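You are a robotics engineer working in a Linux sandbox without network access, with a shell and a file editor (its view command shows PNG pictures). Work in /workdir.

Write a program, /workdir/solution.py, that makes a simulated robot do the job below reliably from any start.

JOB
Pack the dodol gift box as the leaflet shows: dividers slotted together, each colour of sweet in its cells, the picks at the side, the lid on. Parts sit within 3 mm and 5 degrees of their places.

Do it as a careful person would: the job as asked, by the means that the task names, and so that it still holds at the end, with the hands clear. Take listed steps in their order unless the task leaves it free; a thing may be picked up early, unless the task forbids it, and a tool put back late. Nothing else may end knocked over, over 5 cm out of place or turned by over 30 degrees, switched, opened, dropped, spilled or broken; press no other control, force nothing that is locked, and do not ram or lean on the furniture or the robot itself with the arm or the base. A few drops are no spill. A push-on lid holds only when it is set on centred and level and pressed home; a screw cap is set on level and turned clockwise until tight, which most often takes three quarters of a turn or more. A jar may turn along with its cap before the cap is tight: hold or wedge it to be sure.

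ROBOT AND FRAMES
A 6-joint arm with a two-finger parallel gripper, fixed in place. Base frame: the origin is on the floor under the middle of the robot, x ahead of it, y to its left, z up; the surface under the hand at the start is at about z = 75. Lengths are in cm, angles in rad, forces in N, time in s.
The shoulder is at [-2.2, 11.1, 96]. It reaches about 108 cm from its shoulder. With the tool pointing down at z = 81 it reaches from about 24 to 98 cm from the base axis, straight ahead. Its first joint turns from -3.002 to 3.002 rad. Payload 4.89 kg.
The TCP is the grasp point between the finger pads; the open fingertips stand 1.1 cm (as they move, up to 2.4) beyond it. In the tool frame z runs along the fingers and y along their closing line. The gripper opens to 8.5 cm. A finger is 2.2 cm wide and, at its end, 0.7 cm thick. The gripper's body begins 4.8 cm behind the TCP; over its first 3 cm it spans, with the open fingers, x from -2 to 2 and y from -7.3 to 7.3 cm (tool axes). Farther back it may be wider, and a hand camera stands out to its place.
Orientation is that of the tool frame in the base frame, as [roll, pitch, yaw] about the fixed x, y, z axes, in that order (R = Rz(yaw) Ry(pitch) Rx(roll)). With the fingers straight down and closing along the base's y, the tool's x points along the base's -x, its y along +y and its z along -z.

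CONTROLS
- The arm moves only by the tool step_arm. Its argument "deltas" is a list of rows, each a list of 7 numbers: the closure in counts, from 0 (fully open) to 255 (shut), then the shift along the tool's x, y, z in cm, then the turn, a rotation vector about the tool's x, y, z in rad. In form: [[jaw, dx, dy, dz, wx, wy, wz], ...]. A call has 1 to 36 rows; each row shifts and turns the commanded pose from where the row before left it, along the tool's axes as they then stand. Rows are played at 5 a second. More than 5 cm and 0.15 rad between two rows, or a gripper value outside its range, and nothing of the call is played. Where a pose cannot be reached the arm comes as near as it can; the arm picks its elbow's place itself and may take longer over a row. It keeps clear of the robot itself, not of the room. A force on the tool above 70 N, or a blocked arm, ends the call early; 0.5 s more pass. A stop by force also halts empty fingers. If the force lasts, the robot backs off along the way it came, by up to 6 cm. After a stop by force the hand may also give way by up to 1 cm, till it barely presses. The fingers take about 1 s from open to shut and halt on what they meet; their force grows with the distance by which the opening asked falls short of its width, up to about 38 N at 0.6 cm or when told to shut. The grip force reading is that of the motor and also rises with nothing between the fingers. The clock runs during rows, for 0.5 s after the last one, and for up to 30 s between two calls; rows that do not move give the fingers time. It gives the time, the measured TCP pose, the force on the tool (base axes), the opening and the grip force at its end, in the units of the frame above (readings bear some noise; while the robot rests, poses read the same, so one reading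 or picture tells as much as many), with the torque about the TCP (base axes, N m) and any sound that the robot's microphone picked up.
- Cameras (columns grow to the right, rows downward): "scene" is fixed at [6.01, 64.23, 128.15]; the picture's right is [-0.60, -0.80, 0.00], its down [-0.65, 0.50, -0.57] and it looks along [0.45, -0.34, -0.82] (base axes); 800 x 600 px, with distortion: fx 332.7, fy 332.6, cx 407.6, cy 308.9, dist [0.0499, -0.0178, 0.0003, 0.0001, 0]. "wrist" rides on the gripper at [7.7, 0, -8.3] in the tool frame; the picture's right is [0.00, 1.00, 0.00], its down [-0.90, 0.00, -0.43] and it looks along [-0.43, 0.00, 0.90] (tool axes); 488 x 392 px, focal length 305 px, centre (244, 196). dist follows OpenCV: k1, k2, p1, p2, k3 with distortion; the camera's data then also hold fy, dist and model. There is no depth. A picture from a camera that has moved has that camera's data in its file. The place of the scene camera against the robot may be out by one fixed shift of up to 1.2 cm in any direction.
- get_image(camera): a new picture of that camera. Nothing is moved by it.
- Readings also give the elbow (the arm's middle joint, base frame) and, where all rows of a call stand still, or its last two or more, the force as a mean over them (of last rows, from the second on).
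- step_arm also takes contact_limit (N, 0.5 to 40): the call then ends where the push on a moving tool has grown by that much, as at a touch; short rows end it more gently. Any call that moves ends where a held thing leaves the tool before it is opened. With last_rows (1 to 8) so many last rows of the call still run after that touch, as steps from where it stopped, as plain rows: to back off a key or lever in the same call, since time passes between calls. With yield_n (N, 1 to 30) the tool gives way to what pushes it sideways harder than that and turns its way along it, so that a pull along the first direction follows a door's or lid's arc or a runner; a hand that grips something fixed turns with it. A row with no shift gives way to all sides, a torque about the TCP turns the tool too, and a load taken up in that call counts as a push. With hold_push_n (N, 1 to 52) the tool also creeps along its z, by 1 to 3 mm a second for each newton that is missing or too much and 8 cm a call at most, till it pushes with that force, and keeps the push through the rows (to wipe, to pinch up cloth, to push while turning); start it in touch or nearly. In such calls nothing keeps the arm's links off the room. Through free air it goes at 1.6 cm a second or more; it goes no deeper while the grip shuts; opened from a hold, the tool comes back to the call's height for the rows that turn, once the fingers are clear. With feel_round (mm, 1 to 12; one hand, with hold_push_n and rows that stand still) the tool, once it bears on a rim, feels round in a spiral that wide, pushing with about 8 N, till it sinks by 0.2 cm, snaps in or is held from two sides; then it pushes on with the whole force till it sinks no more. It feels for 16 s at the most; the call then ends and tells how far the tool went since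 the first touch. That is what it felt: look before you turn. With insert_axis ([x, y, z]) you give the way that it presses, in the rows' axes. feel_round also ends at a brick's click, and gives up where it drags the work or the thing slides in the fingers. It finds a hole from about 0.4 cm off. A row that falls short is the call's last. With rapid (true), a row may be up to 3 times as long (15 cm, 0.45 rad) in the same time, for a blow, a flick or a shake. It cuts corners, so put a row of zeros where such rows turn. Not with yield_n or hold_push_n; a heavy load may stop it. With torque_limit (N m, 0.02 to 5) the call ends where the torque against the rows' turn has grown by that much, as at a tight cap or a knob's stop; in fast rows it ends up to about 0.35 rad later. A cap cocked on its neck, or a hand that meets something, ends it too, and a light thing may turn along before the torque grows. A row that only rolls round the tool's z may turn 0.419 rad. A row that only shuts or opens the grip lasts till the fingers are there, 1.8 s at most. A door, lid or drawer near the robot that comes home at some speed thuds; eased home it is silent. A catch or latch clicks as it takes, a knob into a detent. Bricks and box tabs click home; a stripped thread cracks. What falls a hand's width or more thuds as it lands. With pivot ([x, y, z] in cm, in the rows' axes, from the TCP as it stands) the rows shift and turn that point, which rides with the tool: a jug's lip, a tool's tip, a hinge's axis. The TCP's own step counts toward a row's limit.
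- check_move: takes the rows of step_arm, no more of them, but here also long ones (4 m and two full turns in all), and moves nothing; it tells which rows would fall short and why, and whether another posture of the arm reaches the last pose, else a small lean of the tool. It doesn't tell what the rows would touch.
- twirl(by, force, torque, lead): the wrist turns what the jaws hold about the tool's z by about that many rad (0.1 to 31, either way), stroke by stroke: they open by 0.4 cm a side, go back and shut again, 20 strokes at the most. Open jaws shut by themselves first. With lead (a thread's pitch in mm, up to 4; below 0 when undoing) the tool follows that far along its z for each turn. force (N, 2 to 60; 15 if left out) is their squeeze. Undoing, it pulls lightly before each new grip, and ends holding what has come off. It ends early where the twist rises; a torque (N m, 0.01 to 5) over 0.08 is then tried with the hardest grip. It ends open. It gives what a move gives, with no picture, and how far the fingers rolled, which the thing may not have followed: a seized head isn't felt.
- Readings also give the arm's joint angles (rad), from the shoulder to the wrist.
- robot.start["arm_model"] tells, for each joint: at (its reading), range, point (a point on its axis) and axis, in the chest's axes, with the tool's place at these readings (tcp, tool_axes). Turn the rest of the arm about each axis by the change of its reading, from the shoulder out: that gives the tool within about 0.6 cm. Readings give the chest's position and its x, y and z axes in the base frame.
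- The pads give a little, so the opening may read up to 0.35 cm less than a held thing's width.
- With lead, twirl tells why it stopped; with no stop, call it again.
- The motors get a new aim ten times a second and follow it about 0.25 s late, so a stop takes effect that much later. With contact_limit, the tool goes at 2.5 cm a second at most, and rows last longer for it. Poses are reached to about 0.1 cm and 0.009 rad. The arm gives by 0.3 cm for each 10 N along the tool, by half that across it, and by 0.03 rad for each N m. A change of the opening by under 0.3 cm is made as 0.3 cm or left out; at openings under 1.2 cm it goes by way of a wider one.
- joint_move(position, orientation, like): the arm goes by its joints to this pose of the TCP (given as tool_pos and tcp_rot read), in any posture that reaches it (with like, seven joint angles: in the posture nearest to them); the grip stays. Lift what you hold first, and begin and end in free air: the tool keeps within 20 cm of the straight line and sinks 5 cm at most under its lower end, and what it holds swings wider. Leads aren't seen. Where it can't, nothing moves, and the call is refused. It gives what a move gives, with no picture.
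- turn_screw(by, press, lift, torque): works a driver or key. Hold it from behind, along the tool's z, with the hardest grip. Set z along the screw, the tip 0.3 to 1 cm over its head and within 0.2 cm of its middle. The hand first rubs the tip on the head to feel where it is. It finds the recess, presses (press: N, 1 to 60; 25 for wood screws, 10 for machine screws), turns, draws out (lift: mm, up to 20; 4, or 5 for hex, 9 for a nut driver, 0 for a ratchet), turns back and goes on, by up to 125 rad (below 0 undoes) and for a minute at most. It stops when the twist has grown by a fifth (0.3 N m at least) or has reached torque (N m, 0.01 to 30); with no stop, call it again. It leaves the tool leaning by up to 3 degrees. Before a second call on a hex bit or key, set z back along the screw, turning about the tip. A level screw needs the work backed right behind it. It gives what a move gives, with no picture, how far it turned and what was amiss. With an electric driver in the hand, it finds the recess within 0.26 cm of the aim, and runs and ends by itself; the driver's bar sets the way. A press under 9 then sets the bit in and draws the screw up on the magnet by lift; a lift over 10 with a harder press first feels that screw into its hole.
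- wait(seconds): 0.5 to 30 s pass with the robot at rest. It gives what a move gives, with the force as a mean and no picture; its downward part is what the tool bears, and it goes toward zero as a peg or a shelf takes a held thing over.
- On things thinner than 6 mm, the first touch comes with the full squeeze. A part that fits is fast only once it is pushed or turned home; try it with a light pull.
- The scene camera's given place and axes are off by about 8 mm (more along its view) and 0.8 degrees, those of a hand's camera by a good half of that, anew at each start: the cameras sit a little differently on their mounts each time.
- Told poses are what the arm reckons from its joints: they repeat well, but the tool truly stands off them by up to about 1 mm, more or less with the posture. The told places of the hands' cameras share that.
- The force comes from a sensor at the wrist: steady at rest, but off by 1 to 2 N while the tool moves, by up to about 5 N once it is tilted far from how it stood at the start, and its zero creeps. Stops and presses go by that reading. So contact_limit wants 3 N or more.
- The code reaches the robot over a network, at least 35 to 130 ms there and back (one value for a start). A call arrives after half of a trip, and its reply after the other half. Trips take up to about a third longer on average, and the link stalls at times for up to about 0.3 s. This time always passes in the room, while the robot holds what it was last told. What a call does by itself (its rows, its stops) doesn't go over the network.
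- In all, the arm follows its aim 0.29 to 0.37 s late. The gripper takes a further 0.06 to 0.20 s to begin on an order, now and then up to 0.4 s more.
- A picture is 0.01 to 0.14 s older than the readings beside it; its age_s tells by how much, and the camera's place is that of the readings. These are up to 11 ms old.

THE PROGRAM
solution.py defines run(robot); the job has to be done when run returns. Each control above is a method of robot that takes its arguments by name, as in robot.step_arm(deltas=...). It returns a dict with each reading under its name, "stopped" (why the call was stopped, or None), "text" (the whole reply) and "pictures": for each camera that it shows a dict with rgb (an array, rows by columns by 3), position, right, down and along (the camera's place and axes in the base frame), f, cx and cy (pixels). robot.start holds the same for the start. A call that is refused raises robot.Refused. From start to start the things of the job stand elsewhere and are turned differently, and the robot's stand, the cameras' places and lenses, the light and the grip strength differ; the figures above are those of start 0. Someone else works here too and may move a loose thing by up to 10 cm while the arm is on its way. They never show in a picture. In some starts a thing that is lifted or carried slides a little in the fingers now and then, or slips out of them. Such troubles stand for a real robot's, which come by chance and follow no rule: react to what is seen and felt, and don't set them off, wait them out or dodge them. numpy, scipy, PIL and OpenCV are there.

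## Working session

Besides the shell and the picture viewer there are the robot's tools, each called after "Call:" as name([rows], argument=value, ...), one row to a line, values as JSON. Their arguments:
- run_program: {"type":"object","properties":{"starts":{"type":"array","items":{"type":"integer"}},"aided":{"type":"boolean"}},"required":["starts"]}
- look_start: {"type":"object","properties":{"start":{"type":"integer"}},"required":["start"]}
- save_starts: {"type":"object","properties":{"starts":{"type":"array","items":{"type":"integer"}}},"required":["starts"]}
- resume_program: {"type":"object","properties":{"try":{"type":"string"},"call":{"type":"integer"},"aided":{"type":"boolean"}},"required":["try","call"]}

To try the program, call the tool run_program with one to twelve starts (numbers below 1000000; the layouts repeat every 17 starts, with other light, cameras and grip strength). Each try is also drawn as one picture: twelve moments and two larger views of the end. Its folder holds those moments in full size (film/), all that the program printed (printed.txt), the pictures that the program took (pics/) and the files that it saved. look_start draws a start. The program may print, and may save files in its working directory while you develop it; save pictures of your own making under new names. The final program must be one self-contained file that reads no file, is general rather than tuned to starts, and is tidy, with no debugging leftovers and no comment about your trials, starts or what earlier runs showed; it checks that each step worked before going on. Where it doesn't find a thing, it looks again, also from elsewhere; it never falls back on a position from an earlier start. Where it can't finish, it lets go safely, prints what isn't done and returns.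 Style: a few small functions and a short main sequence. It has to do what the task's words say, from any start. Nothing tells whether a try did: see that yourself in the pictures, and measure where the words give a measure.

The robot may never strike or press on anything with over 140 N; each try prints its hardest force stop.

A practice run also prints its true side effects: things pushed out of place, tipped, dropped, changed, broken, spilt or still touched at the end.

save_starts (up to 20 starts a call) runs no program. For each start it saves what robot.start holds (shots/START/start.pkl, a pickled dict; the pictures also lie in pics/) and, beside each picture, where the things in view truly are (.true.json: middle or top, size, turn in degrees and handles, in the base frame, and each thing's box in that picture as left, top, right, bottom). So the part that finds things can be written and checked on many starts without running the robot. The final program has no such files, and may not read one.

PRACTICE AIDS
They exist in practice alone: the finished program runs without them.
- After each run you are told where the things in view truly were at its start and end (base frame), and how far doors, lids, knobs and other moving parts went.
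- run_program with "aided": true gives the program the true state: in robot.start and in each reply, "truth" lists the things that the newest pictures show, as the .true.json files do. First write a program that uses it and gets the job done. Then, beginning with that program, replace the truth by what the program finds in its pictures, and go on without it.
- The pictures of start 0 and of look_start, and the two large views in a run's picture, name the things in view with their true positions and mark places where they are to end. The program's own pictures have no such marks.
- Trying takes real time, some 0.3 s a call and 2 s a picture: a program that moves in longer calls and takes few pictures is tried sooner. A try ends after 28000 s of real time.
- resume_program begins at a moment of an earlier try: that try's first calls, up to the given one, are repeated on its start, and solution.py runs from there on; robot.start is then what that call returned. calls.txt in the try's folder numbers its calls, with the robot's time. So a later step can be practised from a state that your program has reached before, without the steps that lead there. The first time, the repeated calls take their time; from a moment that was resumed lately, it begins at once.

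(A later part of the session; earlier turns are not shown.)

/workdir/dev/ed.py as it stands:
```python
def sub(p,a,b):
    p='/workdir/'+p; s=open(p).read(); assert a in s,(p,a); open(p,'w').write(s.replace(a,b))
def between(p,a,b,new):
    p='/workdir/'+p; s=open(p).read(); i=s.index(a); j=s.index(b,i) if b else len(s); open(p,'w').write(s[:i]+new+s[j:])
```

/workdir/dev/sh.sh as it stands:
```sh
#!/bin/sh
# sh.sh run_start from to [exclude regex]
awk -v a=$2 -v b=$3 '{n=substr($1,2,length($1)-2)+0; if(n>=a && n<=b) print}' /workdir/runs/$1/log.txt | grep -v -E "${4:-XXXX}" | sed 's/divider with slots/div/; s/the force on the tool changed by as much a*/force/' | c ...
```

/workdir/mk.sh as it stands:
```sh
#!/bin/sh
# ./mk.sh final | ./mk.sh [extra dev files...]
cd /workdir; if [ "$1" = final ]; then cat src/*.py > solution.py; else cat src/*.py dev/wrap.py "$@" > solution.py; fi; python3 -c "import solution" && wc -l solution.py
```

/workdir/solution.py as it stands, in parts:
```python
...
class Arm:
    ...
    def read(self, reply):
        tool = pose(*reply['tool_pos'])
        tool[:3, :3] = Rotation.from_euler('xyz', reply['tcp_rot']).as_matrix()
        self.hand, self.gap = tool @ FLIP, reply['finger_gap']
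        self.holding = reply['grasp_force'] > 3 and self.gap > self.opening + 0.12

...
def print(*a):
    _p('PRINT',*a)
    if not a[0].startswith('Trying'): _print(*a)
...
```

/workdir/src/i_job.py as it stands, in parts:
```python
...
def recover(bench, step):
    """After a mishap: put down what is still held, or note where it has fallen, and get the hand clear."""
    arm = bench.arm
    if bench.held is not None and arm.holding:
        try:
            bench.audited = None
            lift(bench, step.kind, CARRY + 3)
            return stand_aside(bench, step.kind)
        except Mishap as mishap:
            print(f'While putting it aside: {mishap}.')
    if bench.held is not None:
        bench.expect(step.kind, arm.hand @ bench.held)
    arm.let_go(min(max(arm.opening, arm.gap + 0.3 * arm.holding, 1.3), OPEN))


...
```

Call:
run_program(starts=[202,203,204,205,206,207,208,209,210], aided=true)

```text
start 202: the program ran to its end; ended at 1492 s after 817 calls; force stops 0; side effects: none; picture: runs/042_start202/film.png
truly, at the start (base frame, cm): 
truly, at the end (base frame, cm): red gift box middle [59.6, 19.4, 77.0], turned -79.0 degrees; slotted card divider middle [62.1, 21.2, 76.4], turned -79.0 degrees; slotted card divider middle [56.6, 20.2, 76.4], turned -79.0 degrees; slotted card divider middle [59.9, 17.9, 76.4], turned -169.0 degrees; slotted card divider middle [58.9, 23.4, 76.4], turned -169.0 degrees; brown soursop sweet middle [54.9, 14.0, 76.9], turned -80.0 degrees; brown soursop sweet middle [59.4, 20.6, 76.9], turned 41.0 degrees; brown soursop sweet middle [63.9, 27.3, 76.9], turned 41.0 degrees; green pandan sweet middle [52.7, 25.2, 76.9], turned 40.0 degrees; green pandan sweet middle [60.5, 15.0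, 76.9], turned -81.0 degrees; green pandan sweet middle [64.9, 21.7, 76.9], turned -81.0 degrees; purple yam sweet middle [53.8, 19.6, 76.9], turned 160.0 degrees; purple yam sweet middle [58.4, 26.2, 76.9], turned -78.0 degrees; purple yam sweet middle [66.1, 16.1, 76.9], turned -80.0 degrees; bamboo pick packet middle [61.2, 11.0, 76.2], turned -169.0 degrees; window lid middle [59.6, 19.4, 79.5], turned 101.0 degrees
The box is packed.

start 203: the program ran to its end; ended at 1585 s after 900 calls; force stops 0; side effects: none; picture: runs/042_start203/film.png
truly, at the start (base frame, cm): red gift box middle [74.6, 12.3, 77.0], turned 10.0 degrees; slotted card divider middle [61.2, 42.9, 76.8], turned -89.0 degrees; slotted card divider middle [65.2, 43.0, 76.8], turned -89.0 degrees; slotted card divider middle [69.2, 43.1, 76.8], turned -89.0 degrees; slotted card divider middle [73.2, 43.1, 76.8], turned -89.0 degrees; brown soursop sweet middle [85.5, 51.9, 77.3], turned -89.0 degrees; brown soursop sweet middle [77.9, 58.0, 76.9], turned -153.0 degrees; brown soursop sweet middle [66.9, -5.8, 77.3], turned 82.0 degrees; green pandan sweet middle [88.7, 45.4, 77.3], turned 160.0 degrees; green pandan sweet middle [81.9, 42.3, 77.3], turned 171.0 degrees; green pandan sweet middle [52.9, -11.6, 76.5], turned -93.0 degrees; purple yam sweet middle [84.9, 28.3, 76.9], turned 173.0 degrees; purple yam sweet middle [78.8, 34.7, 77.3], turned 146.0 degrees; purple yam sweet middle [67.5, -27.5, 77.3], turned -73.0 degrees; bamboo pick packet middle [58.9, -29.1, 75.8], turned 95.0 degrees; window lid middle [81.3, -15.5, 77.9], turned 1.0 degrees
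truly, at the end (base frame, cm): red gift box middle [73.9, 12.2, 77.0], turned 9.0 degrees; slotted card divider middle [72.2, 14.8, 76.4], turned -171.0 degrees; slotted card divider middle [73.1, 9.3, 76.4], turned -171.0 degrees; slotted card divider middle [75.5, 12.5, 76.4], turned -81.0 degrees; slotted card divider middle [69.8, 11.6, 76.4], turned -81.0 degrees; brown soursop sweet middle [79.2, 7.2, 76.9], turned 132.0 degrees; brown soursop sweet middle [72.7, 12.0, 76.9], turned -113.0 degrees; brown soursop sweet middle [66.2, 16.8, 76.9], turned 8.0 degrees; green pandan sweet middle [67.9, 5.5, 76.9], turned 129.0 degrees; green pandan sweet middle [78.3, 12.9, 76.9], turned -113.0 degrees; green pandan sweet middle [71.8, 17.7, 76.9], turned 131.0 degrees; purple yam sweet middle [73.6, 6.4, 76.9], turned -110.0 degrees; purple yam sweet middle [67.1, 11.1, 76.9], turned 132.0 degrees; purple yam sweet middle [77.4, 18.5, 76.9], turned 9.0 degrees; bamboo pick packet middle [82.4, 13.6, 76.2], turned -81.0 degrees; window lid middle [73.9, 12.3, 79.5], turned 9.0 degrees
The box is packed.

start 204: the program ran to its end; ended at 1303 s after 681 calls; force stops 0; side effects: none; picture: runs/042_start204/film.png
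truly, at the start (base frame, cm): red gift box middle [61.3, 11.0, 77.0], turned -87.0 degrees; slotted card divider middle [46.5, 43.7, 76.8], turned -90.0 degrees; slotted card divider middle [50.5, 43.7, 76.8], turned -90.0 degrees; slotted card divider middle [54.5, 43.7, 76.8], turned -90.0 degrees; slotted card divider middle [58.5, 43.7, 76.8], turned -90.0 degrees; brown soursop sweet middle [73.6, 52.1, 77.3], turned -20.0 degrees; brown soursop sweet middle [64.0, 52.2, 77.3], turned 51.0 degrees; brown soursop sweet middle [51.7, -9.7, 77.3], turned -90.0 degrees; green pandan sweet middle [72.0, 39.4, 77.3], turned 148.0 degrees; green pandan sweet middle [66.1, 45.5, 77.3], turned -10.0 degrees; green pandan sweet middle [39.5, -18.3, 76.5], turned 147.0 degrees; purple yam sweet middle [70.2, 26.3, 76.5], turned -41.0 degrees; purple yam sweet middle [64.0, 35.2, 77.3], turned 145.0 degrees; purple yam sweet middle [46.5, -28.3, 77.3], turned 148.0 degrees; bamboo pick packet middle [37.3, -1.8, 75.8], turned -132.0 degrees; window lid middle [66.7, -15.0, 77.9], turned -90.0 degrees
truly, at the end (base frame, cm): red gift box middle [61.4, 11.5, 77.0], turned -87.0 degrees; slotted card divider middle [64.2, 12.8, 76.4], turned -87.0 degrees; slotted card divider middle [58.5, 12.6, 76.4], turned -87.0 degrees; slotted card divider middle [61.5, 9.9, 76.4], turned -177.0 degrees; slotted card divider middle [61.2, 15.6, 76.4], turned -177.0 degrees; brown soursop sweet middle [55.9, 6.8, 76.9], turned -89.0 degrees; brown soursop sweet middle [61.4, 12.6, 76.9], turned 35.0 degrees; brown soursop sweet middle [66.7, 18.7, 76.9], turned -85.0 degrees; green pandan sweet middle [55.3, 18.2, 76.9], turned 34.0 degrees; green pandan sweet middle [61.7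, 7.0, 76.9], turned -88.0 degrees; green pandan sweet middle [66.9, 13.0, 76.9], turned 154.0 degrees; purple yam sweet middle [55.8, 12.5, 76.9], turned -89.0 degrees; purple yam sweet middle [61.1, 18.5, 76.9], turned 152.0 degrees; purple yam sweet middle [67.4, 7.3, 76.9], turned 152.0 degrees; bamboo pick packet middle [61.7, 3.0, 76.2], turned -177.0 degrees; window lid middle [61.5, 11.5, 79.5], turned 93.0 degrees
The box is packed.

start 205: the program ran to its end; ended at 1670 s after 909 calls; force stops 0; side effects: none; picture: runs/042_start205/film.png
truly, at the start (base frame, cm): red gift box middle [60.8, 13.2, 77.0], turned -173.0 degrees; slotted card divider middle [47.5, 44.2, 76.8], turned -91.0 degrees; slotted card divider middle [51.5, 44.1, 76.8], turned -91.0 degrees; slotted card divider middle [55.5, 44.0, 76.8], turned -91.0 degrees; slotted card divider middle [59.5, 43.9, 76.8], turned -91.0 degrees; brown soursop sweet middle [74.3, 54.4, 77.3], turned 58.0 degrees; brown soursop sweet middle [67.0, 58.6, 76.9], turned -64.0 degrees; brown soursop sweet middle [53.1, -5.5, 77.3], turned -112.0 degrees; green pandan sweet middle [71.5, 41.7, 77.3], turned -29.0 degrees; green pandan sweet middle [64.3, 48.2, 77.3], turned 123.0 degrees; green pandan sweet middle [43.7, -17.1, 77.3], turned -172.0 degrees; purple yam sweet middle [73.5, 33.3, 77.3], turned -130.0 degrees; purple yam sweet middle [64.7, 35.3, 77.3], turned 144.0 degrees; purple yam sweet middle [46.8, -28.8, 77.1], turned -113.0 degrees; bamboo pick packet middle [42.9, -4.9, 76.2], turned 97.0 degrees; window lid middle [64.4, -17.7, 77.9], turned -101.0 degrees
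truly, at the end (base frame, cm): red gift box middle [62.6, 13.5, 77.0], turned -173.0 degrees; slotted card divider middle [64.2, 10.8, 76.4], turned -173.0 degrees; slotted card divider middle [63.4, 16.5, 76.4], turned -173.0 degrees; slotted card divider middle [61.0, 13.3, 76.4], turned -83.0 degrees; slotted card divider middle [66.6, 14.0, 76.4], turned -83.0 degrees; brown soursop sweet middle [57.3, 18.6, 76.9], turned 66.0 degrees; brown soursop sweet middle [63.8, 13.6, 76.9], turned -52.0 degrees; brown soursop sweet middle [70.2, 8.8, 76.9], turned -172.0 degrees; green pandan sweet middle [68.8, 20.0, 76.9], turned -51.0 degrees; green pandan sweet middle [58.2, 12.9, 76.9], turned -172.0 degrees; green pandan sweet middle [64.6, 7.9, 76.9], turned -52.0 degrees; purple yam sweet middle [63.0, 19.4, 76.9], turned -53.0 degrees; purple yam sweet middle [69.6, 14.4, 76.9], turned 66.0 degrees; purple yam sweet middle [58.9, 7.3, 76.9], turned 69.0 degrees; window lid middle [62.6, 13.5, 79.5], turned 8.0 degrees
The box is packed.

start 206: the program ran to its end; ended at 1485 s after 799 calls; force stops 0; side effects: none; picture: runs/042_start206/film.png
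truly, at the start (base frame, cm): red gift box middle [68.0, 15.9, 77.0], turned 4.0 degrees; slotted card divider middle [61.5, 43.7, 76.8], turned -90.0 degrees; slotted card divider middle [65.5, 43.7, 76.8], turned -90.0 degrees; slotted card divider middle [69.5, 43.7, 76.8], turned -90.0 degrees; slotted card divider middle [73.5, 43.7, 76.8], turned -90.0 degrees; brown soursop sweet middle [86.0, 52.2, 77.3], turned -90.0 degrees; brown soursop sweet middle [79.0, 52.2, 77.3], turned 51.0 degrees; brown soursop sweet middle [66.0, -7.7, 77.3], turned -168.0 degrees; green pandan sweet middle [87.8, 41.5, 77.3], turned -2.0 degrees; green pandan sweet middle [79.0, 43.7, 77.3], turned 98.0 degrees; green pandan sweet middle [54.0, -12.2, 76.5], turned -41.0 degrees; purple yam sweet middle [86.0, 35.2, 77.3], turned 4.0 degrees; purple yam sweet middle [77.0, 29.0, 76.9], turned 113.0 degrees; purple yam sweet middle [67.0, -25.8, 77.3], turned 93.0 degrees; bamboo pick packet middle [45.4, -10.4, 75.8], turned 67.0 degrees; window lid middle [80.0, -16.2, 77.9], turned -90.0 degrees
truly, at the end (base frame, cm): red gift box middle [67.1, 16.3, 77.0], turned 3.0 degrees; slotted card divider middle [65.8, 19.1, 76.4], turned -177.0 degrees; slotted card divider middle [66.1, 13.4, 76.4], turned -177.0 degrees; slotted card divider middle [68.7, 16.4, 76.4], turned -87.0 degrees; slotted card divider middle [63.0, 16.1, 76.4], turned -87.0 degrees; brown soursop sweet middle [71.9, 10.9, 76.9], turned 2.0 degrees; brown soursop sweet middle [65.9, 16.3, 76.9], turned 125.0 degrees; brown soursop sweet middle [59.8, 21.5, 76.9], turned 127.0 degrees; green pandan sweet middle [60.5, 10.3, 76.9], turned 2.0 degrees; green pandan sweet middle [71.7, 16.5, 76.9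], turned 125.0 degrees; green pandan sweet middle [65.6, 21.9, 76.9], turned 124.0 degrees; purple yam sweet middle [66.2, 10.6, 76.9], turned 125.0 degrees; purple yam sweet middle [60.3, 16.0, 76.9], turned 4.0 degrees; purple yam sweet middle [71.3, 22.3, 76.9], turned 3.0 degrees; bamboo pick packet middle [75.7, 16.9, 76.2], turned 93.0 degrees; window lid middle [67.1, 16.2, 79.5], turned 3.0 degrees
The box is packed.

start 207: the program ran to its end; ended at 1625 s after 905 calls; force stops 0; side effects: none; picture: runs/042_start207/film.png
truly, at the start (base frame, cm): red gift box middle [75.8, 5.9, 77.0], turned 180.0 degrees; slotted card divider middle [56.5, 38.7, 76.8], turned -90.0 degrees; slotted card divider middle [60.5, 38.7, 76.8], turned -90.0 degrees; slotted card divider middle [64.5, 38.7, 76.8], turned -90.0 degrees; slotted card divider middle [68.5, 38.7, 76.8], turned -90.0 degrees; brown soursop sweet middle [82.5, 51.4, 77.3], turned -92.0 degrees; brown soursop sweet middle [74.0, 47.2, 77.3], turned 51.0 degrees; brown soursop sweet middle [60.8, -12.4, 77.3], turned -169.0 degrees; green pandan sweet middle [84.7, 40.5, 77.3], turned -133.0 degrees; green pandan sweet middle [77.6, 39.3, 77.3], turned -169.0 degrees; green pandan sweet middle [54.1, -18.1, 77.3], turned -107.0 degrees; purple yam sweet middle [82.9, 19.9, 76.5], turned 57.0 degrees; purple yam sweet middle [78.6, 30.2, 77.3], turned 93.0 degrees; purple yam sweet middle [54.7, -31.4, 77.3], turned -67.0 degrees; bamboo pick packet middle [51.0, -7.8, 76.2], turned -67.0 degrees; window lid middle [74.6, -21.1, 77.9], turned -91.0 degrees
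truly, at the end (base frame, cm): red gift box middle [76.9, 6.5, 77.0], turned 179.0 degrees; slotted card divider middle [78.1, 3.6, 76.4], turned 179.0 degrees; slotted card divider middle [78.2, 9.3, 76.4], turned 179.0 degrees; slotted card divider middle [75.3, 6.5, 76.4], turned -91.0 degrees; slotted card divider middle [81.0, 6.4, 76.4], turned -91.0 degrees; brown soursop sweet middle [72.5, 12.2, 76.9], turned -61.0 degrees; brown soursop sweet middle [78.1, 6.3, 76.9], turned -58.0 degrees; brown soursop sweet middle [83.8, 0.6, 76.9], turned -179.0 degrees; green pandan sweet middle [84.1, 12.0, 76.9], turned -59.0 degrees; green pandan sweet middle [72.5, 6.5, 76.9], turned -61.0 degrees; green pandan sweet middle [78.0, 0.7, 76.9], turned 60.0 degrees; purple yam sweet middle [78.3, 12.1, 76.9], turned -179.0 degrees; purple yam sweet middle [83.9, 6.4, 76.9], turned 60.0 degrees; purple yam sweet middle [72.3, 0.9, 76.9], turned 59.0 degrees; window lid middle [76.9, 6.5, 79.5], turned -1.0 degrees
The box is packed.

start 208: the program ran to its end; ended at 1579 s after 873 calls; force stops 0; side effects: none; picture: runs/042_start208/film.png
truly, at the start (base frame, cm): red gift box middle [72.7, 26.3, 77.0], turned 27.0 degrees; slotted card divider middle [56.5, 58.7, 76.8], turned -90.0 degrees; slotted card divider middle [60.5, 58.7, 76.8], turned -90.0 degrees; slotted card divider middle [64.5, 58.7, 76.8], turned -90.0 degrees; slotted card divider middle [68.5, 58.7, 76.8], turned -90.0 degrees; brown soursop sweet middle [82.1, 66.1, 77.3], turned 89.0 degrees; brown soursop sweet middle [73.8, 71.7, 77.3], turned 97.0 degrees; brown soursop sweet middle [59.6, 8.8, 77.3], turned -102.0 degrees; green pandan sweet middle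 [82.4, 57.2, 77.3], turned -87.0 degrees; green pandan sweet middle [74.0, 58.7, 77.3], turned 98.0 degrees; green pandan sweet middle [60.4, -2.6, 77.3], turned -118.0 degrees; purple yam sweet middle [84.0, 46.4, 77.3], turned -111.0 degrees; purple yam sweet middle [73.5, 42.8, 76.5], turned 9.0 degrees; purple yam sweet middle [53.4, -15.7, 77.1], turned -114.0 degrees; bamboo pick packet middle [51.3, -2.5, 76.3], turned 121.0 degrees; window lid middle [78.5, -10.1, 77.8], turned 159.0 degrees
truly, at the end (base frame, cm): red gift box middle [72.2, 24.1, 77.0], turned 29.0 degrees; slotted card divider middle [69.7, 26.1, 76.4], turned -151.0 degrees; slotted card divider middle [72.5, 21.1, 76.4], turned -151.0 degrees; slotted card divider middle [73.6, 25.0, 76.4], turned 119.0 degrees; slotted card divider middle [68.6, 22.2, 76.4], turned 119.0 degrees; brown soursop sweet middle [78.7, 21.4, 76.9], turned 29.0 degrees; brown soursop sweet middle [71.1, 23.7, 76.9], turned 29.0 degrees; brown soursop sweet middle [63.3, 25.9, 76.9], turned -91.0 degrees; green pandan sweet middle [68.7, 15.8, 76.9], turned 147.0 degrees; green pandan sweet middle [76.0, 26.3, 76.9], turned 31.0 degrees; green pandan sweet middle [68.3, 28.5, 76.9], turned 153.0 degrees; purple yam sweet middle [73.9, 18.6, 76.9], turned 152.0 degrees; purple yam sweet middle [66.2, 20.8, 76.9], turned 29.0 degrees; purple yam sweet middle [73.3, 31.3, 76.9], turned 28.0 degrees; bamboo pick packet middle [79.7, 28.2, 76.2], turned 119.0 degrees; window lid middle [72.2, 24.2, 79.5], turned -151.0 degrees
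The box is packed.

start 209: the program ran to its end; ended at 1533 s after 798 calls; force stops 0; side effects: none; picture: runs/042_start209/film.png
truly, at the start (base frame, cm): red gift box middle [53.3, 20.2, 77.0], turned 117.0 degrees; slotted card divider middle [47.0, 52.4, 76.8], turned -91.0 degrees; slotted card divider middle [51.0, 52.4, 76.8], turned -91.0 degrees; slotted card divider middle [55.0, 52.3, 76.8], turned -91.0 degrees; slotted card divider middle [59.0, 52.3, 76.8], turned -91.0 degrees; brown soursop sweet middle [71.6, 60.6, 77.3], turned -91.0 degrees; brown soursop sweet middle [64.6, 60.7, 77.3], turned 50.0 degrees; brown soursop sweet middle [52.7, -0.7, 77.3], turned -163.0 degrees; green pandan sweet middle [72.4, 54.3, 77.3], turned -144.0 degrees; green pandan sweet middle [64.8, 50.8, 77.3], turned 86.0 degrees; green pandan sweet middle [51.3, -11.6, 77.3], turned -122.0 degrees; purple yam sweet middle [70.0, 23.0, 76.5], turned -25.0 degrees; purple yam sweet middle [64.2, 37.8, 77.0], turned 106.0 degrees; purple yam sweet middle [38.0, -16.6, 76.5], turned -121.0 degrees; bamboo pick packet middle [40.9, -3.8, 76.3], turned 126.0 degrees; window lid middle [65.3, -11.9, 77.9], turned -91.0 degrees
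truly, at the end (base frame, cm): red gift box middle [54.1, 19.2, 77.0], turned 117.0 degrees; slotted card divider middle [52.1, 16.7, 76.4], turned 117.0 degrees; slotted card divider middle [57.1, 19.3, 76.4], turned 117.0 degrees; slotted card divider middle [53.3, 20.6, 76.4], turned -153.0 degrees; slotted card divider middle [55.9, 15.4, 76.4], turned -153.0 degrees; brown soursop sweet middle [57.2, 25.7, 76.9], turned -123.0 degrees; brown soursop sweet middle [54.6, 18.1, 76.9], turned -4.0 degrees; brown soursop sweet middle [52.1, 10.4, 76.9], turned -123.0 degrees; green pandan sweet middle [62.4, 15.5, 76.9], turned 117.0 degrees; green pandan sweet middle [52.1, 23.2, 76.9], turned 118.0 degrees; green pandan sweet middle [49.5, 15.5, 76.9], turned -123.0 degrees; purple yam sweet middle [59.7, 20.6, 76.9], turned -4.0 degrees; purple yam sweet middle [57.3, 12.9, 76.9], turned -5.0 degrees; purple yam sweet middle [47.0, 20.6, 76.9], turned -123.0 degrees; bamboo pick packet middle [50.2, 26.8, 76.2], turned -153.0 degrees; window lid middle [54.1, 19.2, 79.5], turned -63.0 degrees
The box is packed.

start 210: the program ran to its end; ended at 1576 s after 842 calls; force stops 0; side effects: none; picture: runs/042_start210/film.png
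truly, at the start (base frame, cm): red gift box middle [74.3, 27.0, 77.0], turned -103.0 degrees; slotted card divider middle [56.5, 58.7, 76.8], turned -90.0 degrees; slotted card divider middle [60.5, 58.7, 76.8], turned -90.0 degrees; slotted card divider middle [64.5, 58.7, 76.8], turned -90.0 degrees; slotted card divider middle [68.5, 58.7, 76.8], turned -90.0 degrees; brown soursop sweet middle [79.6, 69.8, 77.3], turned 76.0 degrees; brown soursop sweet middle [72.1, 69.9, 77.3], turned 83.0 degrees; brown soursop sweet middle [59.0, 11.4, 77.3], turned -156.0 degrees; green pandan sweet middle [80.8, 61.1, 77.3], turned 78.0 degrees; green pandan sweet middle [71.8, 63.1, 77.3], turned 90.0 degrees; green pandan sweet middle [54.9, 3.6, 77.3], turned 73.0 degrees; purple yam sweet middle [77.1, 43.2, 76.5], turned 150.0 degrees; purple yam sweet middle [74.0, 50.2, 77.3], turned 145.0 degrees; purple yam sweet middle [59.9, -15.5, 77.0], turned 103.0 degrees; bamboo pick packet middle [40.7, 5.0, 75.8], turned -174.0 degrees; window lid middle [75.0, -1.2, 77.9], turned -90.0 degrees
truly, at the end (base frame, cm): red gift box middle [74.0, 27.7, 77.0], turned -105.0 degrees; slotted card divider middle [77.1, 28.2, 76.4], turned -105.0 degrees; slotted card divider middle [71.6, 29.6, 76.4], turned -104.0 degrees; slotted card divider middle [73.6, 26.2, 76.4], turned 165.0 degrees; slotted card divider middle [75.0, 31.6, 76.4], turned 165.0 degrees; brown soursop sweet middle [67.3, 24.8, 76.9], turned -106.0 degrees; brown soursop sweet middle [74.3, 28.9, 76.9], turned 136.0 degrees; brown soursop sweet middle [81.2, 33.0, 76.9], turned -103.0 degrees; green pandan sweet middle [70.3, 35.8, 76.9], turned 15.0 degrees; green pandan sweet middle [72.9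, 23.4, 76.9], turned 16.0 degrees; green pandan sweet middle [79.9, 27.3, 76.9], turned 17.0 degrees; purple yam sweet middle [68.7, 30.2, 76.9], turned 135.0 degrees; purple yam sweet middle [75.8, 34.4, 76.9], turned 134.0 degrees; purple yam sweet middle [78.4, 21.9, 76.9], turned 134.0 degrees; bamboo pick packet middle [71.7, 19.4, 76.2], turned 165.0 degrees; window lid middle [74.0, 27.7, 79.5], turned 75.0 degrees
The box is packed.
```

```bash
cd /workdir; python3 dev/verdict.py '042_*'; python3 dev/sum.py '042_*' | cut -c1-900; cat dev/fake.py | head -60
```

```text
042_start202 worst 0.13 cm 2 deg OK | The box is packed.
042_start203 worst 0.12 cm 3 deg OK | The box is packed.
042_start204 worst 0.18 cm 2 deg OK | The box is packed.
042_start205 worst 0.17 cm 2 deg OK | The box is packed.
042_start206 worst 0.17 cm 4 deg OK | The box is packed.
042_start207 worst 0.23 cm 3 deg OK | The box is packed.
042_start208 worst 0.22 cm 4 deg OK | The box is packed.
042_start209 worst 0.15 cm 2 deg OK | The box is packed.
042_start210 worst 0.21 cm 2 deg OK | The box is packed.
042_start202 28 rounds: #2[105] SLIP !pick:stop | #4[261] slide | #5[323] slide | #9[462] CUP/t3 stand_aside | #9[523] slide | #10[550] CUP/t12 stand_aside | #13[711] !pick:fingers missed the packet of picks
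042_start203 29 rounds: #4[245] slide | #5[272] CUP/t8 stand_aside | #6[348] CUP/t9 !pick:fingers missed the brown sweet | #7[421] SLIP !place:stop | #9[532] CUP/t8 stand_aside SLIP !lay:stop | #9[600] slide | #13[804] slide | #14[838] SLIP !place:stop
042_start204 22 rounds: #7[342] slide | #9[443] slide
042_start205 31 rounds: #3[149] SLIP !pick:stop | #3[169] !place:divider did not go in stand_aside | #4[301] slide | #5[371] slide | #10[574] CUP/t5 stand_aside | #11[645] !pick:fingers missed the purple sweet | #12[753] slide | #10[787] slide
042_start206 25 rounds: #6[287] CUP/t13 stand_aside | #10[534] slide | #11[599] slide | #13[725] slide
042_start207 34 rounds: #4[242] slide | #5[269] !pick:fingers missed the brown sweet | #6[382] slide | #7[455] slide | #8[530] slide | #10[644] slide | #11[705] slide | #13[830] slide
042_start208 30 rounds: #4[230] slide | #5[255] CUP/t17 stand_aside | #6[332] CUP/t19 !pick:fingers missed the brown sweet | #6[363] CUP/t17 stand_aside | #6[440] slide | #9[549] CUP/t10 stand_aside SLIP !lay:stop | #5[747] slide
042_start209 30 rounds: #4[238] slide | #5[301] slide | #6[368] slide | #7[434] slide | #10[572] slide | #12[675] slide
042_start210 28 rounds: #5[235] CUP/t11 stand_aside | #5[303] slide | #6[328] CUP/t23 stand_aside | #8[477] slide | #9[502] CUP/t12 stand_aside | #9[575] slide | #10[601] CUP/t8 stand_aside
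# smoke test: kinematic fake robot with an oracle in place of vision
import os,sys,glob,pickle,time
os.makedirs('/tmp/fake',exist_ok=True); os.chdir('/tmp/fake')
for f in sorted(glob.glob('/workdir/src/[a-z]_*.py')): exec(compile(open(f).read(),f,'exec'))
NOM=np.eye(4); NOM[:3,:3]=np.array([[0,1,0],[-0.9023,0,-0.4311],[-0.4311,0,0.9023]]).T; NOM[:3,3]=[7.7,0,-8.3]
BOXAT=pose(72,26,75,rz=0.4)
W=[[BOX,BOXAT],[LID,pose(77,-9,75.8,rz=1)],[PACKET,pose(51,-2,75.4,rz=.3)]]
W+=[[SLOTS_UP,pose(45,50+4*k,75.8)@about(1,rx=np.pi*(k>1))] for k in range(4)]
W+=[[kind,pose(45+8*j+20*(i==2),-16+14*(i==1)*3+70*(i==2),75.6,rz=j)] for i,kind in enumerate(SWEETS.values()) for j in range(3)]
def cands(model):
    for k,at in W:
        if k.model is model: yield at
        elif k is SLOTS_UP and model is TOP_EDGE.model: yield at if at[2,2]>0 else at@about(1,rx=np.pi)
        elif k is SLOTS_UP and model is SLOTS_DOWN.model: yield at@about(1,rx=np.pi)
def fit(model,at,views,freedom,reaches=(8,),mount_freedom=None):
    n=3 if any(model is k.model for k in SWEETS.values()) else 1 if model is BOX.model else 2
    c=[m@pose(rz=2*np.pi*k/n) for m in cands(model) for k in range(n)]; m=min(c,key=lambda m:norm(m[:3,3]-at[:3,3])+.1*norm(twist(inv(at)@m)[3:]))
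    return (m,.9) if norm(m[:3,3]-at[:3,3])<2.5 else (at,.1)
def spot(views,kind,middle,count,anyhow=False): return [m for m in cands(kind.model) if norm(m[:2,3]-middle)<(NEAR if anyhow else 30)][:count]
def measure(kind,rough,views,reach=8): return fit(kind.model,rough,views,0)
measure_anyhow=measure
class Robot:
    class Refused(Exception): pass
    def __init__(s,drops): s.tool=pose(40,42,99)@FLIP; s.gap=8.5; s.t=0; s.held=None; s.drops=drops; s.lifts=0; s.start=s.get_image()
    def rep(s,**k): return dict(tool_pos=s.tool[:3,3].round(2).tolist(),tcp_rot=Rotation.from_matrix(s.tool[:3,:3]).as_euler('xyz'),finger_gap=s.gap,grasp_force=20*bool(s.held),stopped=None,time=round(s.t),text='',force=[0,0,0],**k)
    def get_image(s,camera=None):
        c=s.tool@NOM; return s.rep(pictures=dict(wrist=dict(rgb=np.full((392,488,3),128,np.uint8),f=305,cx=244,cy=196,position=c[:3,3],right=c[:3,0],down=c[:3,1],along=c[:3,2])))
    def check_move(s,deltas):
        t=s.tool
        for r in deltas: t=t@pose(*r[1:])
        return dict(text='every row is in reach' if stretch(t@FLIP)<32.5 else 'no')
    def step_arm(s,deltas,**k):
        assert 1<=len(deltas)<=36
        for r in deltas:
            assert 0<=r[0]<=255 and norm(r[1:4])<=5 and norm(r[4:])<=.15,r
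            s.tool=s.tool@pose(*r[1:]); s.t+=.2; want=8.5-r[0]/30; hand=s.tool@FLIP
            if s.held and want>s.gap:
                w=s.held[0]; s.held=None
                if w[0] is not LID and w[1][2,3]<79 and tilt_of(w[1])<.2 or w[0] in SWEETS.values() and tilt_of(w[1])<1:
                    w[1]=pose(*w[1][:2,3],75.4 if BOX.distance(BOXAT,w[1][:3,3])<.1 else 75,rz=yaw_of(w[1]))
            if not s.held:
                if want<s.gap:
                    for w in W[1:]:
                        p=moved(inv(hand),w[0].points(w[1])); p=p[(abs(p[:,0])<1.1)&(p[:,2]>-fingertip(want))&(p[:,2]<2)&(abs(p[:,1])<s.gap/2)]
                        width=np.ptp(p[:,1]) if len(p) else 0; width=.3 if w[0] is SLOTS_UP and 0<width and want<.1 else width
                        if w[0] is LID and norm(hand[:2,3]-w[1][:2,3])<2: width=.6
                        if width>want: s.held=(w,inv(hand)@w[1]); s.gap=round(width,2); s.lifts+=1; break
                if not s.held: s.gap=want
            if s.held:
                s.held[0][1]=hand@s.held[1]
                if s.lifts in s.drops and s.held[0][1][2,3]>80 and BOX.distance(BOXAT,hand[:3,3])<1:
                    s.held[0][1]=s.drops.pop(s.lifts)(s.held[0][1]); s.held=None; s.gap=want; r=s.rep(); r.update(stopped='the held thing left',wrist_torque=0); return r
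        s.t+=.5; return s.rep()
exec(open('/workdir/dev/wrap.py').read())
D={'0':{},'1':{1:lambda m:BOXAT@pose(0,0,.55)@pose(rx=np.pi/2)@pose(z=-1),6:lambda m:BOXAT@pose(GRID+.5,PITCH,.4,rz=.4)},
   '2':{5:lambda m:BOXAT@pose(GRID,0,2.2)@pose(rx=2.48)@pose(z=-1.5)},'3':{1:lambda m:pose(50,20,75.15)@pose(rx=np.pi/2),14+2:lambda m:BOXAT@pose(0,0,3.3)@about(.8,rx=np.pi/2)}}
run(Robot(D[sys.argv[1]]))
```

```bash
cd /workdir; head -12 /tmp/fake/log.txt | cut -c1-250; for a in "042_start202 711 745" "042_start203 348 385" "042_start205 645 680" "042_start207 269 305" "042_start208 332 375" "042_start205 169 200"; do echo "--- $a"; sh dev/sh.sh $a | grep -v "track_box\|in_hand" | cut -c1-230 | head -16; done
```

```text
[0] work_on ======= #0 up t 0
[20]   fit calibrate box [14, 16, 18, 20] 0.90 moved (1.50 -0.00 0.00 | 0.0 0.0 0.0)
[20]   fit calibrate box [14, 16, 18, 20] 0.90 moved (0.00 0.00 0.00 | 0.0 0.0 0.0)
[20]   fit calibrate box [14, 16, 18, 20] 0.90 moved (-1.50 0.00 0.00 | 0.0 0.0 0.0)
[20]   fit calibrate box [14, 16, 18, 20] 0.90 moved (1.50 -0.00 0.00 | 0.0 0.0 -90.0)
[20]   fit calibrate box [14, 16, 18, 20] 0.90 moved (-0.00 -0.00 0.00 | 0.0 0.0 -90.0)
[20]   fit calibrate box [14, 16, 18, 20] 0.90 moved (-1.50 -0.00 0.00 | 0.0 0.0 -90.0)
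[20]   fit calibrate box [14, 16, 18, 20] 0.90 moved (1.50 -0.00 0.00 | -0.0 -0.0 -180.0)
[20]   fit calibrate box [14, 16, 18, 20] 0.90 moved (0.00 -0.00 0.00 | -0.0 -0.0 -180.0)
[20]   fit calibrate box [14, 16, 18, 20] 0.90 moved (-1.50 0.00 0.00 | -0.0 -0.0 -180.0)
[20]   fit calibrate box [14, 16, 18, 20] 0.90 moved (1.50 0.00 0.00 | 0.0 0.0 90.0)
[20]   fit calibrate box [14, 16, 18, 20] 0.90 moved (0.00 0.00 0.00 | 0.0 0.0 90.0)
--- 042_start202 711 745
[711] error up #0 0.16 sure 0.92 (-0.02 -0.03 -0.07 | 0.0 -0.2 -0.1)<true -0.02 0.04 z76.4 turn 0 t0>
[711] error up #1 0.12 sure 0.90 (-0.02 0.03 -0.02 | -0.0 -0.2 -0.1)<true -0.01 0.05 z76.4 turn 0 t0>
[711] error down #2 0.25 sure 0.92 (-0.07 0.01 0.04 | 0.0 -0.1 0.2)<true -0.01 -0.02 z76.4 turn 0 t180>
[711] error down #3 0.04 sure 0.86 (-0.01 0.00 -0.01 | 0.0 -0.1 -0.0)<true 0.08 -0.05 z76.4 turn 0 t178>
[711] error brown #4 0.14 sure 0.76 (-0.02 -0.04 -0.04 | -0.2 -0.3 0.6)<true 0.03 0.01 z76.9 turn 0 t0>
[711] error brown #5 0.16 sure 0.75 (0.06 -0.02 -0.04 | 0.1 -1.1 0.3)<true 0.03 0.03 z76.9 turn 0 t0>
[711] error brown #6 0.31 sure 0.77 (0.00 0.06 -0.02 | -0.4 1.1 -1.5)<true -0.06 0.07 z76.9 turn -2 t0>
[711] error green #7 0.45 sure 0.75 (-0.01 -0.13 0.01 | -0.0 0.5 -1.5)<true 0.00 -0.07 z76.9 turn -2 t0>
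[711] error green #8 0.43 sure 0.81 (0.12 0.06 -0.03 | 0.8 0.0 -1.0)<true 0.12 0.02 z76.9 turn -2 t0>
[711] error green #9 0.14 sure 0.78 (-0.00 -0.02 -0.03 | -0.9 0.4 0.3)<true -0.03 0.15 z76.9 turn -1 t0>
[711] error purple #10 0.24 sure 0.78 (-0.01 0.06 0.01 | 0.8 -0.0 -1.2)<true 0.01 0.04 z76.9 turn -1 t0>
[711] error purple #11 0.45 sure 0.70 (0.11 0.01 -0.04 | -0.3 1.0 1.4)<true 0.16 0.10 z76.9 turn 1 t0>
[711] error purple #12 0.24 sure 0.75 (0.05 0.04 -0.06 | 0.1 -0.5 -1.2)<true -0.03 0.16 z76.9 turn -1 t0>
[711] work_on ======= #13 packet t 1314.8
[720] examine packet lead 37.0,2.7,-0.1 y9 t1 0.97 [714, 717, 720]: 37.0,2.7,-0.1 y9 t1 0.97 <err 0.16 0.00 -0.10 y-171 t0>
[721] choose_grip usual hand 37.0,2.7,3.3 y9 t1 open 3.50 held (0.00 0.00 -3.42 | 0.0 0.0 0.0) room 9.00
--- 042_start203 348 385
[348] error brown #5 0.45 sure 0.74 (0.01 -0.06 -0.04 | 0.3 -0.3 -2.3)<true 0.02 -0.11 z76.9 turn -2 t0>
[348] work_on ======= #6 brown t 700.4
[359] examine brown lead 85.5,52.0,0.7 y31 t1 0.67 [352, 355, 359]: 85.5,52.0,0.7 y31 t1 0.67 <err -0.05 0.09 -0.07 y-89 t0>
[366] choose_grip CUP hand 85.2,51.8,3.4 y53 t9 open 5.18 held (-0.10 0.00 -2.68 | -1.4 7.2 -22.5) room 1.19
[371] grip 3.10 gap 3.13 0.1N
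[371] MISHAP in pick the fingers missed the brown sweet
[371] PRINT Trying again: the fingers missed the brown sweet.
[371] recover 
[374] work_on ======= #6 brown t 737.9
--- 042_start205 645 680
[645] error purple #10 0.55 sure 0.66 (0.04 0.05 -0.04 | 0.4 0.9 -2.7)<true -0.02 0.09 z76.9 turn -2 t0>
[645] work_on ======= #11 purple t 1225.3
[654] examine purple lead 65.0,35.4,0.8 y142 t1 0.61 [648, 651, 654]: 73.7,33.3,0.8 y-12 t0 0.71 <err 0.14 0.01 -0.00 y-130 t0>; 65.0,35.4,0.8 y22 t1 0.61 <err 0.08 0.08 -0.05 y143
[655] choose_grip usual hand 65.0,35.4,3.9 y82 t1 open 4.70 held (-0.00 -0.00 -3.12 | -0.0 -0.0 -180.0) room 3.34
[657]   fit pick purple [648, 651, 654, 657] 0.61 moved (-0.01 -0.00 0.01 | -0.2 -0.4 0.1)
[657]   fit pick purple [657] 0.61 moved (-0.01 -0.00 0.00 | -0.0 0.0 -0.0)
[661] grip 3.30 gap 3.32 0.1N
[661] MISHAP in pick the fingers missed the purple sweet
[661] PRINT Trying again: the fingers missed the purple sweet.
[661] recover 
[664] work_on ======= #11 purple t 1257.3
[674] examine purple lead 65.0,35.4,0.8 y22 t1 0.00 [668, 671, 674]: 73.7,33.3,0.8 y108 t0 0.73 <err 0.13 0.00 0.01 y-130 t0>; 69.3,41.2,0.8 y21 t0 0.63 <err 0.15 0.12 -0.01 y142 t
[675] choose_grip usual hand 69.3,41.2,3.9 y81 t0 open 4.70 held (-0.00 -0.00 -3.12 | -0.0 -0.0 -180.0) room 4.08
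[677]   fit pick purple [668, 671, 674, 677] 0.60 moved (-0.07 -0.03 0.08 | -0.4 -0.2 0.4)
[677]   fit pick purple [677] 0.59 moved (-0.02 0.00 0.00 | 0.0 0.0 0.0)
--- 042_start207 269 305
[269] examine brown lead 83.7,-0.3,0.4 y180 t0 0.00 [263, 266, 269]: 83.5,-0.1,0.4 y59 t1 0.75 <err -0.12 -0.01 0.01 y-179 t0>
[269] error brown #4 0.19 sure 0.75 (0.00 0.06 0.01 | 0.1 0.5 0.4)<true -0.04 0.06 z76.9 turn 2 t0>
[269] work_on ======= #5 brown t 573.7
[278] examine brown lead 73.7,47.1,0.8 y51 t0 0.67 [272, 275, 278]: 82.3,51.3,0.8 y28 t0 0.70 <err -0.12 -0.12 -0.01 y-92 t0>; 73.7,47.1,0.8 y51 t0 0.67 <err -0.09 -0.07 0.03 y51 t
[279] choose_grip usual hand 73.7,47.1,4.0 y21 t0 open 4.70 held (0.00 -0.00 -3.12 | 0.0 0.0 -90.0) room 3.13
[281]   fit pick brown [272, 275, 278, 281] 0.64 moved (0.01 -0.00 -0.01 | -0.3 0.1 -0.3)
[281]   fit pick brown [281] 0.64 moved (0.04 0.02 0.00 | 0.0 0.0 -0.0)
[285] grip 3.30 gap 3.32 0.0N
[285] MISHAP in pick the fingers missed the brown sweet
[285] PRINT Trying again: the fingers missed the brown sweet.
[285] recover 
[288] work_on ======= #5 brown t 618.6
[298] examine brown lead 73.7,47.1,0.8 y51 t0 0.00 [292, 295, 298]: 82.2,51.3,0.9 y27 t0 0.70 <err -0.17 -0.14 0.07 y-92 t0>; 79.4,45.1,0.9 y51 t1 0.70 <err -0.13 -0.05 0.09 y52 t0
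[299] choose_grip usual hand 79.4,45.2,4.0 y21 t1 open 4.70 held (0.00 -0.00 -3.12 | 0.0 0.0 -90.0) room 1.25
[301]   fit pick brown [292, 295, 298, 301] 0.67 moved (0.01 0.00 -0.01 | -0.1 -0.1 -0.1)
[301]   fit pick brown [301] 0.65 moved (0.04 0.03 0.00 | 0.0 0.0 -0.0)
--- 042_start208 332 375
[332] error brown #5 0.24 sure 0.65 (-0.06 0.04 0.02 | 0.4 0.5 1.2)<true 0.04 0.05 z76.9 turn 1 t0>
[332] work_on ======= #6 brown t 687.9
[348] examine brown lead 82.0,66.0,0.8 y89 t1 0.65 [338, 342, 348]: 82.0,66.0,0.9 y89 t1 0.65 <err -0.10 -0.08 0.05 y89 t0>
[355] choose_grip CUP hand 81.5,65.8,3.3 y37 t19 open 5.16 held (-0.27 0.00 -2.55 | 9.2 18.6 52.0) room 1.91
[360] grip 3.10 gap 3.13 0.4N
[360] MISHAP in pick the fingers missed the brown sweet
[360] PRINT Trying again: the fingers missed the brown sweet.
[360] recover 
[363] work_on ======= #6 brown t 729.0
--- 042_start205 169 200
[169] work_on ======= #3 down t 382.8
[179] examine down lead 59.6,44.0,0.7 y88 t1 0.00 [173, 176, 179]: 59.7,44.0,0.8 y88 t1 0.87 <err 0.14 0.07 -0.04 y-92 t180>
[180] choose_grip usual hand 59.6,43.2,4.0 y88 t1 open 2.00 held (0.80 -0.00 -3.27 | -0.0 -0.0 -180.0) room 2.42
[182]   fit pick down [173, 176, 179, 182] 0.88 moved (0.00 0.02 0.08 | -0.4 -0.2 0.0)
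[182]   fit pick down [182] 0.94 moved (0.01 0.01 0.00 | 0.0 0.0 -0.0)
[186] grip 0.00 gap 0.32 15.4N
[188] pick held (0.86 0.07 -3.29 | -0.2 0.1 179.6)
[188] place 
[200] rock_down z 4.36 F [-1.2, 0.5, 2.3]
```

```bash
cd /workdir; grep -v calibrate /tmp/fake/log.txt | head -12 | cut -c1-350; sh dev/sh.sh 042_start205 200 260 | grep -v "in_hand" | cut -c1-200 | head -30
```

```text
[0] work_on ======= #0 up t 0
[20] survey lid 77,-9 0.90; up 45,50 0.90; up 45,54 0.90; up 45,58 0.90; up 45,62 0.90; packet 51,-2 0.90; brown 45,-16 0.90; brown 53,-16 0.90; brown 61,-16 0.90; green 45,26 0.90; green 53,26 0.90; green 61,26 0.90; purple 65,54 0.90; purple 73,54 0.90; purple 81,54 0.90 mount (0.00 0.00 0.00 | 0.0 0.0 0.0)
[20] work_on ======= #0 up t 35
[29] examine up lead 45.0,50.0,0.8 y0 t0 0.90 [23, 26, 29]: 45.0,50.0,0.8 y0 t0 0.90 ; 45.0,54.0,0.8 y0 t0 0.90 ; 45.0,58.0,2.8 y0 t180 0.90 
[30] choose_grip usual hand 44.2,50.0,4.1 y0 t0 open 2.00 held (0.80 0.00 -3.27 | 0.0 0.0 0.0) room 1.54
[32]   fit pick up [23, 26, 29, 32] 0.90 moved (0.00 0.00 0.00 | 0.0 0.0 0.0)
[32]   fit pick up [32] 0.90 moved (0.00 0.00 0.00 | 0.0 0.0 0.0)
[36] grip 0.00 gap 0.3 20N
[38]   fit in_hand up [38] 0.90 moved (0.00 0.00 0.00 | 0.0 -0.0 0.0)
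[38] pick held (0.80 0.00 -3.27 | -0.0 -0.0 0.0)
[38] place 
[41]   fit in_hand up [41] 0.90 moved (-0.00 -0.00 -0.00 | 0.0 0.0 -0.0)
[200] rock_down z 4.36 F [-1.2, 0.5, 2.3]
[201]   STOP stopped in row 3: force t 460.6 [66.27, 12.83, 79.26] F [-0.3, 0.5, 1.3] T [0.09, 0.0, 0.02] gap 0.32
[201] feel short 0.80 z 4.26 F [-0.3, 0.5, 1.3]
[201] MISHAP in place the divider did not go in
[201] PRINT Trying again: the divider did not go in.
[201] recover 
[202] stand_aside 
[206]   STOP stopped in row 10: force t 476.6 [35.98, 13.31, 78.81] F [-1.1, -0.2, 3.6] T [0.02, 0.06, 0.02] gap 0.27
[206] feel short 0.73 z 3.81 F [-1.1, -0.2, 3.6]
[209] lay at 36.8,13.7,0.5 y-160 t0
[209] work_on ======= #3 down t 480.2
[219]   fit track_box box [213, 216, 219] 0.90 moved (-0.33 0.08 0.00 | 0.0 0.0 0.3)
[219] examine down lead 65.9,13.7,0.4 y-83 t0 0.00 [213, 216, 219]: 
[228] examine down lead 36.8,13.7,0.5 y-160 t0 0.00 [222, 225, 228]: 36.8,13.6,0.0 y-160 t0 0.81 <err 0.14 0.04 0.03 y-160 t180>
[229] choose_grip usual hand 36.1,13.4,3.3 y20 t0 open 2.00 held (0.80 -0.00 -3.27 | -0.0 -0.0 -180.0) room 8.16
[231]   fit pick down [222, 225, 228, 231] 0.82 moved (0.00 -0.00 0.01 | 0.1 0.0 0.0)
[231]   fit pick down [231] 0.88 moved (0.00 -0.01 0.00 | 0.0 -0.0 -0.0)
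[235] grip 0.00 gap 0.27 14.9N
[237] pick held (0.76 0.10 -3.32 | 0.2 -0.3 179.8)
[237] place 
[239]   fit track_box box [239] 0.90 moved (0.05 0.02 0.00 | 0.0 0.0 0.1)
[243]   fit track_box box [243] 0.75 moved (-0.00 -0.00 0.00 | 0.0 0.0 0.1)
[248] rock_down z 4.37 F [0.1, -0.2, 0.4]
[249]   STOP stopped in row 3: force t 572.4 [66.39, 12.88, 78.75] F [-0.4, 0.7, 1.0] T [-0.11, -0.06, 0.01] gap 0.27
```

```bash
cd /workdir; grep -v calibrate /tmp/fake/log.txt | sed -n 13,36p | cut -c1-250
```

```text
[41]   fit track_box box [41] 0.90 moved (0.00 0.00 0.00 | 0.0 0.0 0.0)
[45]   fit in_hand up [45] 0.90 moved (-0.00 -0.00 0.00 | -0.0 0.0 0.0)
[45]   fit track_box box [45] 0.90 moved (0.00 0.00 0.00 | 0.0 0.0 0.0)
[49] rock_down z 4.29 F [0, 0, 0]
[63]   fit track_box box [57, 60, 63] 0.90 moved (0.00 0.00 0.00 | 0.0 0.0 0.0)
[63] error up #0 1.20 sure 0.90 (-0.36 0.00 0.00 | 0.0 0.0 -0.0)
[63] work_on ======= #0 up t 106
[72]   fit track_box box [66, 69, 72] 0.90 moved (0.00 0.00 0.00 | 0.0 0.0 0.0)
[72] examine up lead 69.7,28.1,0.4 y23 t0 0.00 [66, 69, 72]: 69.4,28.0,0.4 y23 t0 0.90 
[72] error up #0 1.20 sure 0.90 (-0.36 0.00 0.00 | 0.0 0.0 -0.0)
[73] choose_grip usual hand 68.7,27.7,3.7 y23 t0 open 2.00 held (0.80 0.00 -3.27 | 0.0 0.0 0.0) room 2.12
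[75]   fit pick up [66, 69, 72, 75] 0.90 moved (0.00 -0.00 0.00 | 0.0 0.0 -0.0)
[75]   fit pick up [75] 0.90 moved (0.00 -0.00 0.00 | 0.0 0.0 -0.0)
[79] grip 0.00 gap 0.3 20N
[81]   fit in_hand up [81] 0.90 moved (-0.00 -0.00 -0.00 | 0.0 -0.0 0.0)
[81] pick held (0.80 0.00 -3.27 | -0.0 -0.0 0.0)
[81] place 
[83]   fit in_hand up [83] 0.90 moved (0.00 -0.00 0.00 | 0.0 0.0 -0.0)
[83]   fit track_box box [83] 0.90 moved (0.00 0.00 0.00 | 0.0 0.0 0.0)
[87]   fit in_hand up [87] 0.90 moved (0.00 -0.00 -0.00 | -0.0 -0.0 0.0)
[87]   fit track_box box [87] 0.90 moved (0.00 0.00 0.00 | 0.0 0.0 0.0)
[91] rock_down z 4.28 F [0, 0, 0]
[105]   fit track_box box [99, 102, 105] 0.90 moved (0.00 0.00 0.00 | 0.0 0.0 0.0)
[105] error up #0 1.18 sure 0.90 (-0.35 -0.00 0.00 | 0.0 0.0 -0.0)
```

```bash
cd /workdir; PYTHONPATH=dev python3 - <<'E'
from ed import *
p='src/i_job.py'
sub(p,'''        except Mishap as mishap:
            print(f'Trying again: {mishap}.')
''','''        except (Mishap, ValueError) as mishap:      # the second: a picture that made no sense
            print(f'Trying again: {mishap}.')
''')
E
./mk.sh final; awk '{ if (length($0)>130) print FILENAME": "FNR": "length($0) }' solution.py; python3 -m pyflakes solution.py 2>&1 | head; grep -n -i "truth\|open(\|pickle\|start [0-9]\|trial\|debug\|layout" solution.py; python3 - <<'E'
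import ast,re
s=open('/workdir/solution.py').read(); t=ast.parse(s)
F=[(n.end_lineno-n.lineno+1,n.name) for n in ast.walk(t) if isinstance(n,ast.FunctionDef)]
print(len(F),sorted(F)[-8:])
names=[n for _,n in F]+[x.id for n in t.body if isinstance(n,ast.Assign) for tt in n.targets for x in ast.walk(tt) if isinstance(x,ast.Name)]
print([n for n in names if len(re.findall(r'\b'+n+r'\b',s))<2])
E
```

```text
1281 solution.py
solution.py: 440: 131
solution.py: 640: 131
solution.py: 810: 133
solution.py: 1129: 134
solution.py: 1224: 133
python3.13: No module named pyflakes
128 [(20, 'slide'), (21, 'advance'), (21, 'outline'), (22, 'pick'), (23, 'spot'), (25, 'find'), (27, 'best_pinch'), (33, 'fit')]
['run']
```

```bash
cd /workdir; awk '{ if (length($0)>128) print FNR": "$0 }' solution.py
```

```text
291:     """How much of an outline, given by its normals in each view, is confirmed; short edges count nearly as much as long ones."""
354:     """The likeliest rough poses of a kind of thing round a place, best first: far round as it usually lies, or near by anyhow."""
355:     radius, lifts, marks, least = (NEAR, np.arange(-1.5, 4, 0.75), kind.marks[:1], 0.3) if anyhow else (36, [0], kind.marks, 0.6)
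440:            [('red', (9.95, 8.7), (-0.4, 0.05), (-7, -4.5), 0.4)], (1, 1, 0, 0, 0, 0.1), [pose(rz=k * np.pi / 2) for k in range(4)])
640: SIDES = Pinch(along_bar(4, 0.8, range(4)), 1.6, 1.25, 0.8, ((-0.3, 0.3), (-0.4, 0.4), (0, 0), (-0.3, 0.3), (0.35, 0.45), (2, 3.2)))
683:     """The fits that are sure enough, aren't sunk into the table or afloat and aren't another one over again; the surest first."""
693:     """The things of a kind near a rough pose, however they lie. A fit that is mostly hidden by the box's contents counts less."""
810:             arm.go(arm.first_in_reach(facing_out(place) @ pose(ry=-lean) @ pose(rz=turn) @ pose(-back, 0, height) for lean in LEANS))
819:         """Search closely round a sighting, which is then used up; gives the things of its kind that are there, and the views."""
977:                 + 0.03 * far_edge[0, 3] ** 2 + awkward(hand) + 1.5 * tilt_of(righting(kind, grip.held) @ grip.held) + pinch.cost)
1129:     top, nudge = (2.3, 0.18) if step.kind is SLOTS_UP else (2.7, 0)     # one end is kept on its wall, so the other clears the low one
1224:         if other.kind is kind and other not in bench.packed and apart(at, bench.box @ other.place) < 2 and bench.shows(other, views):
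```

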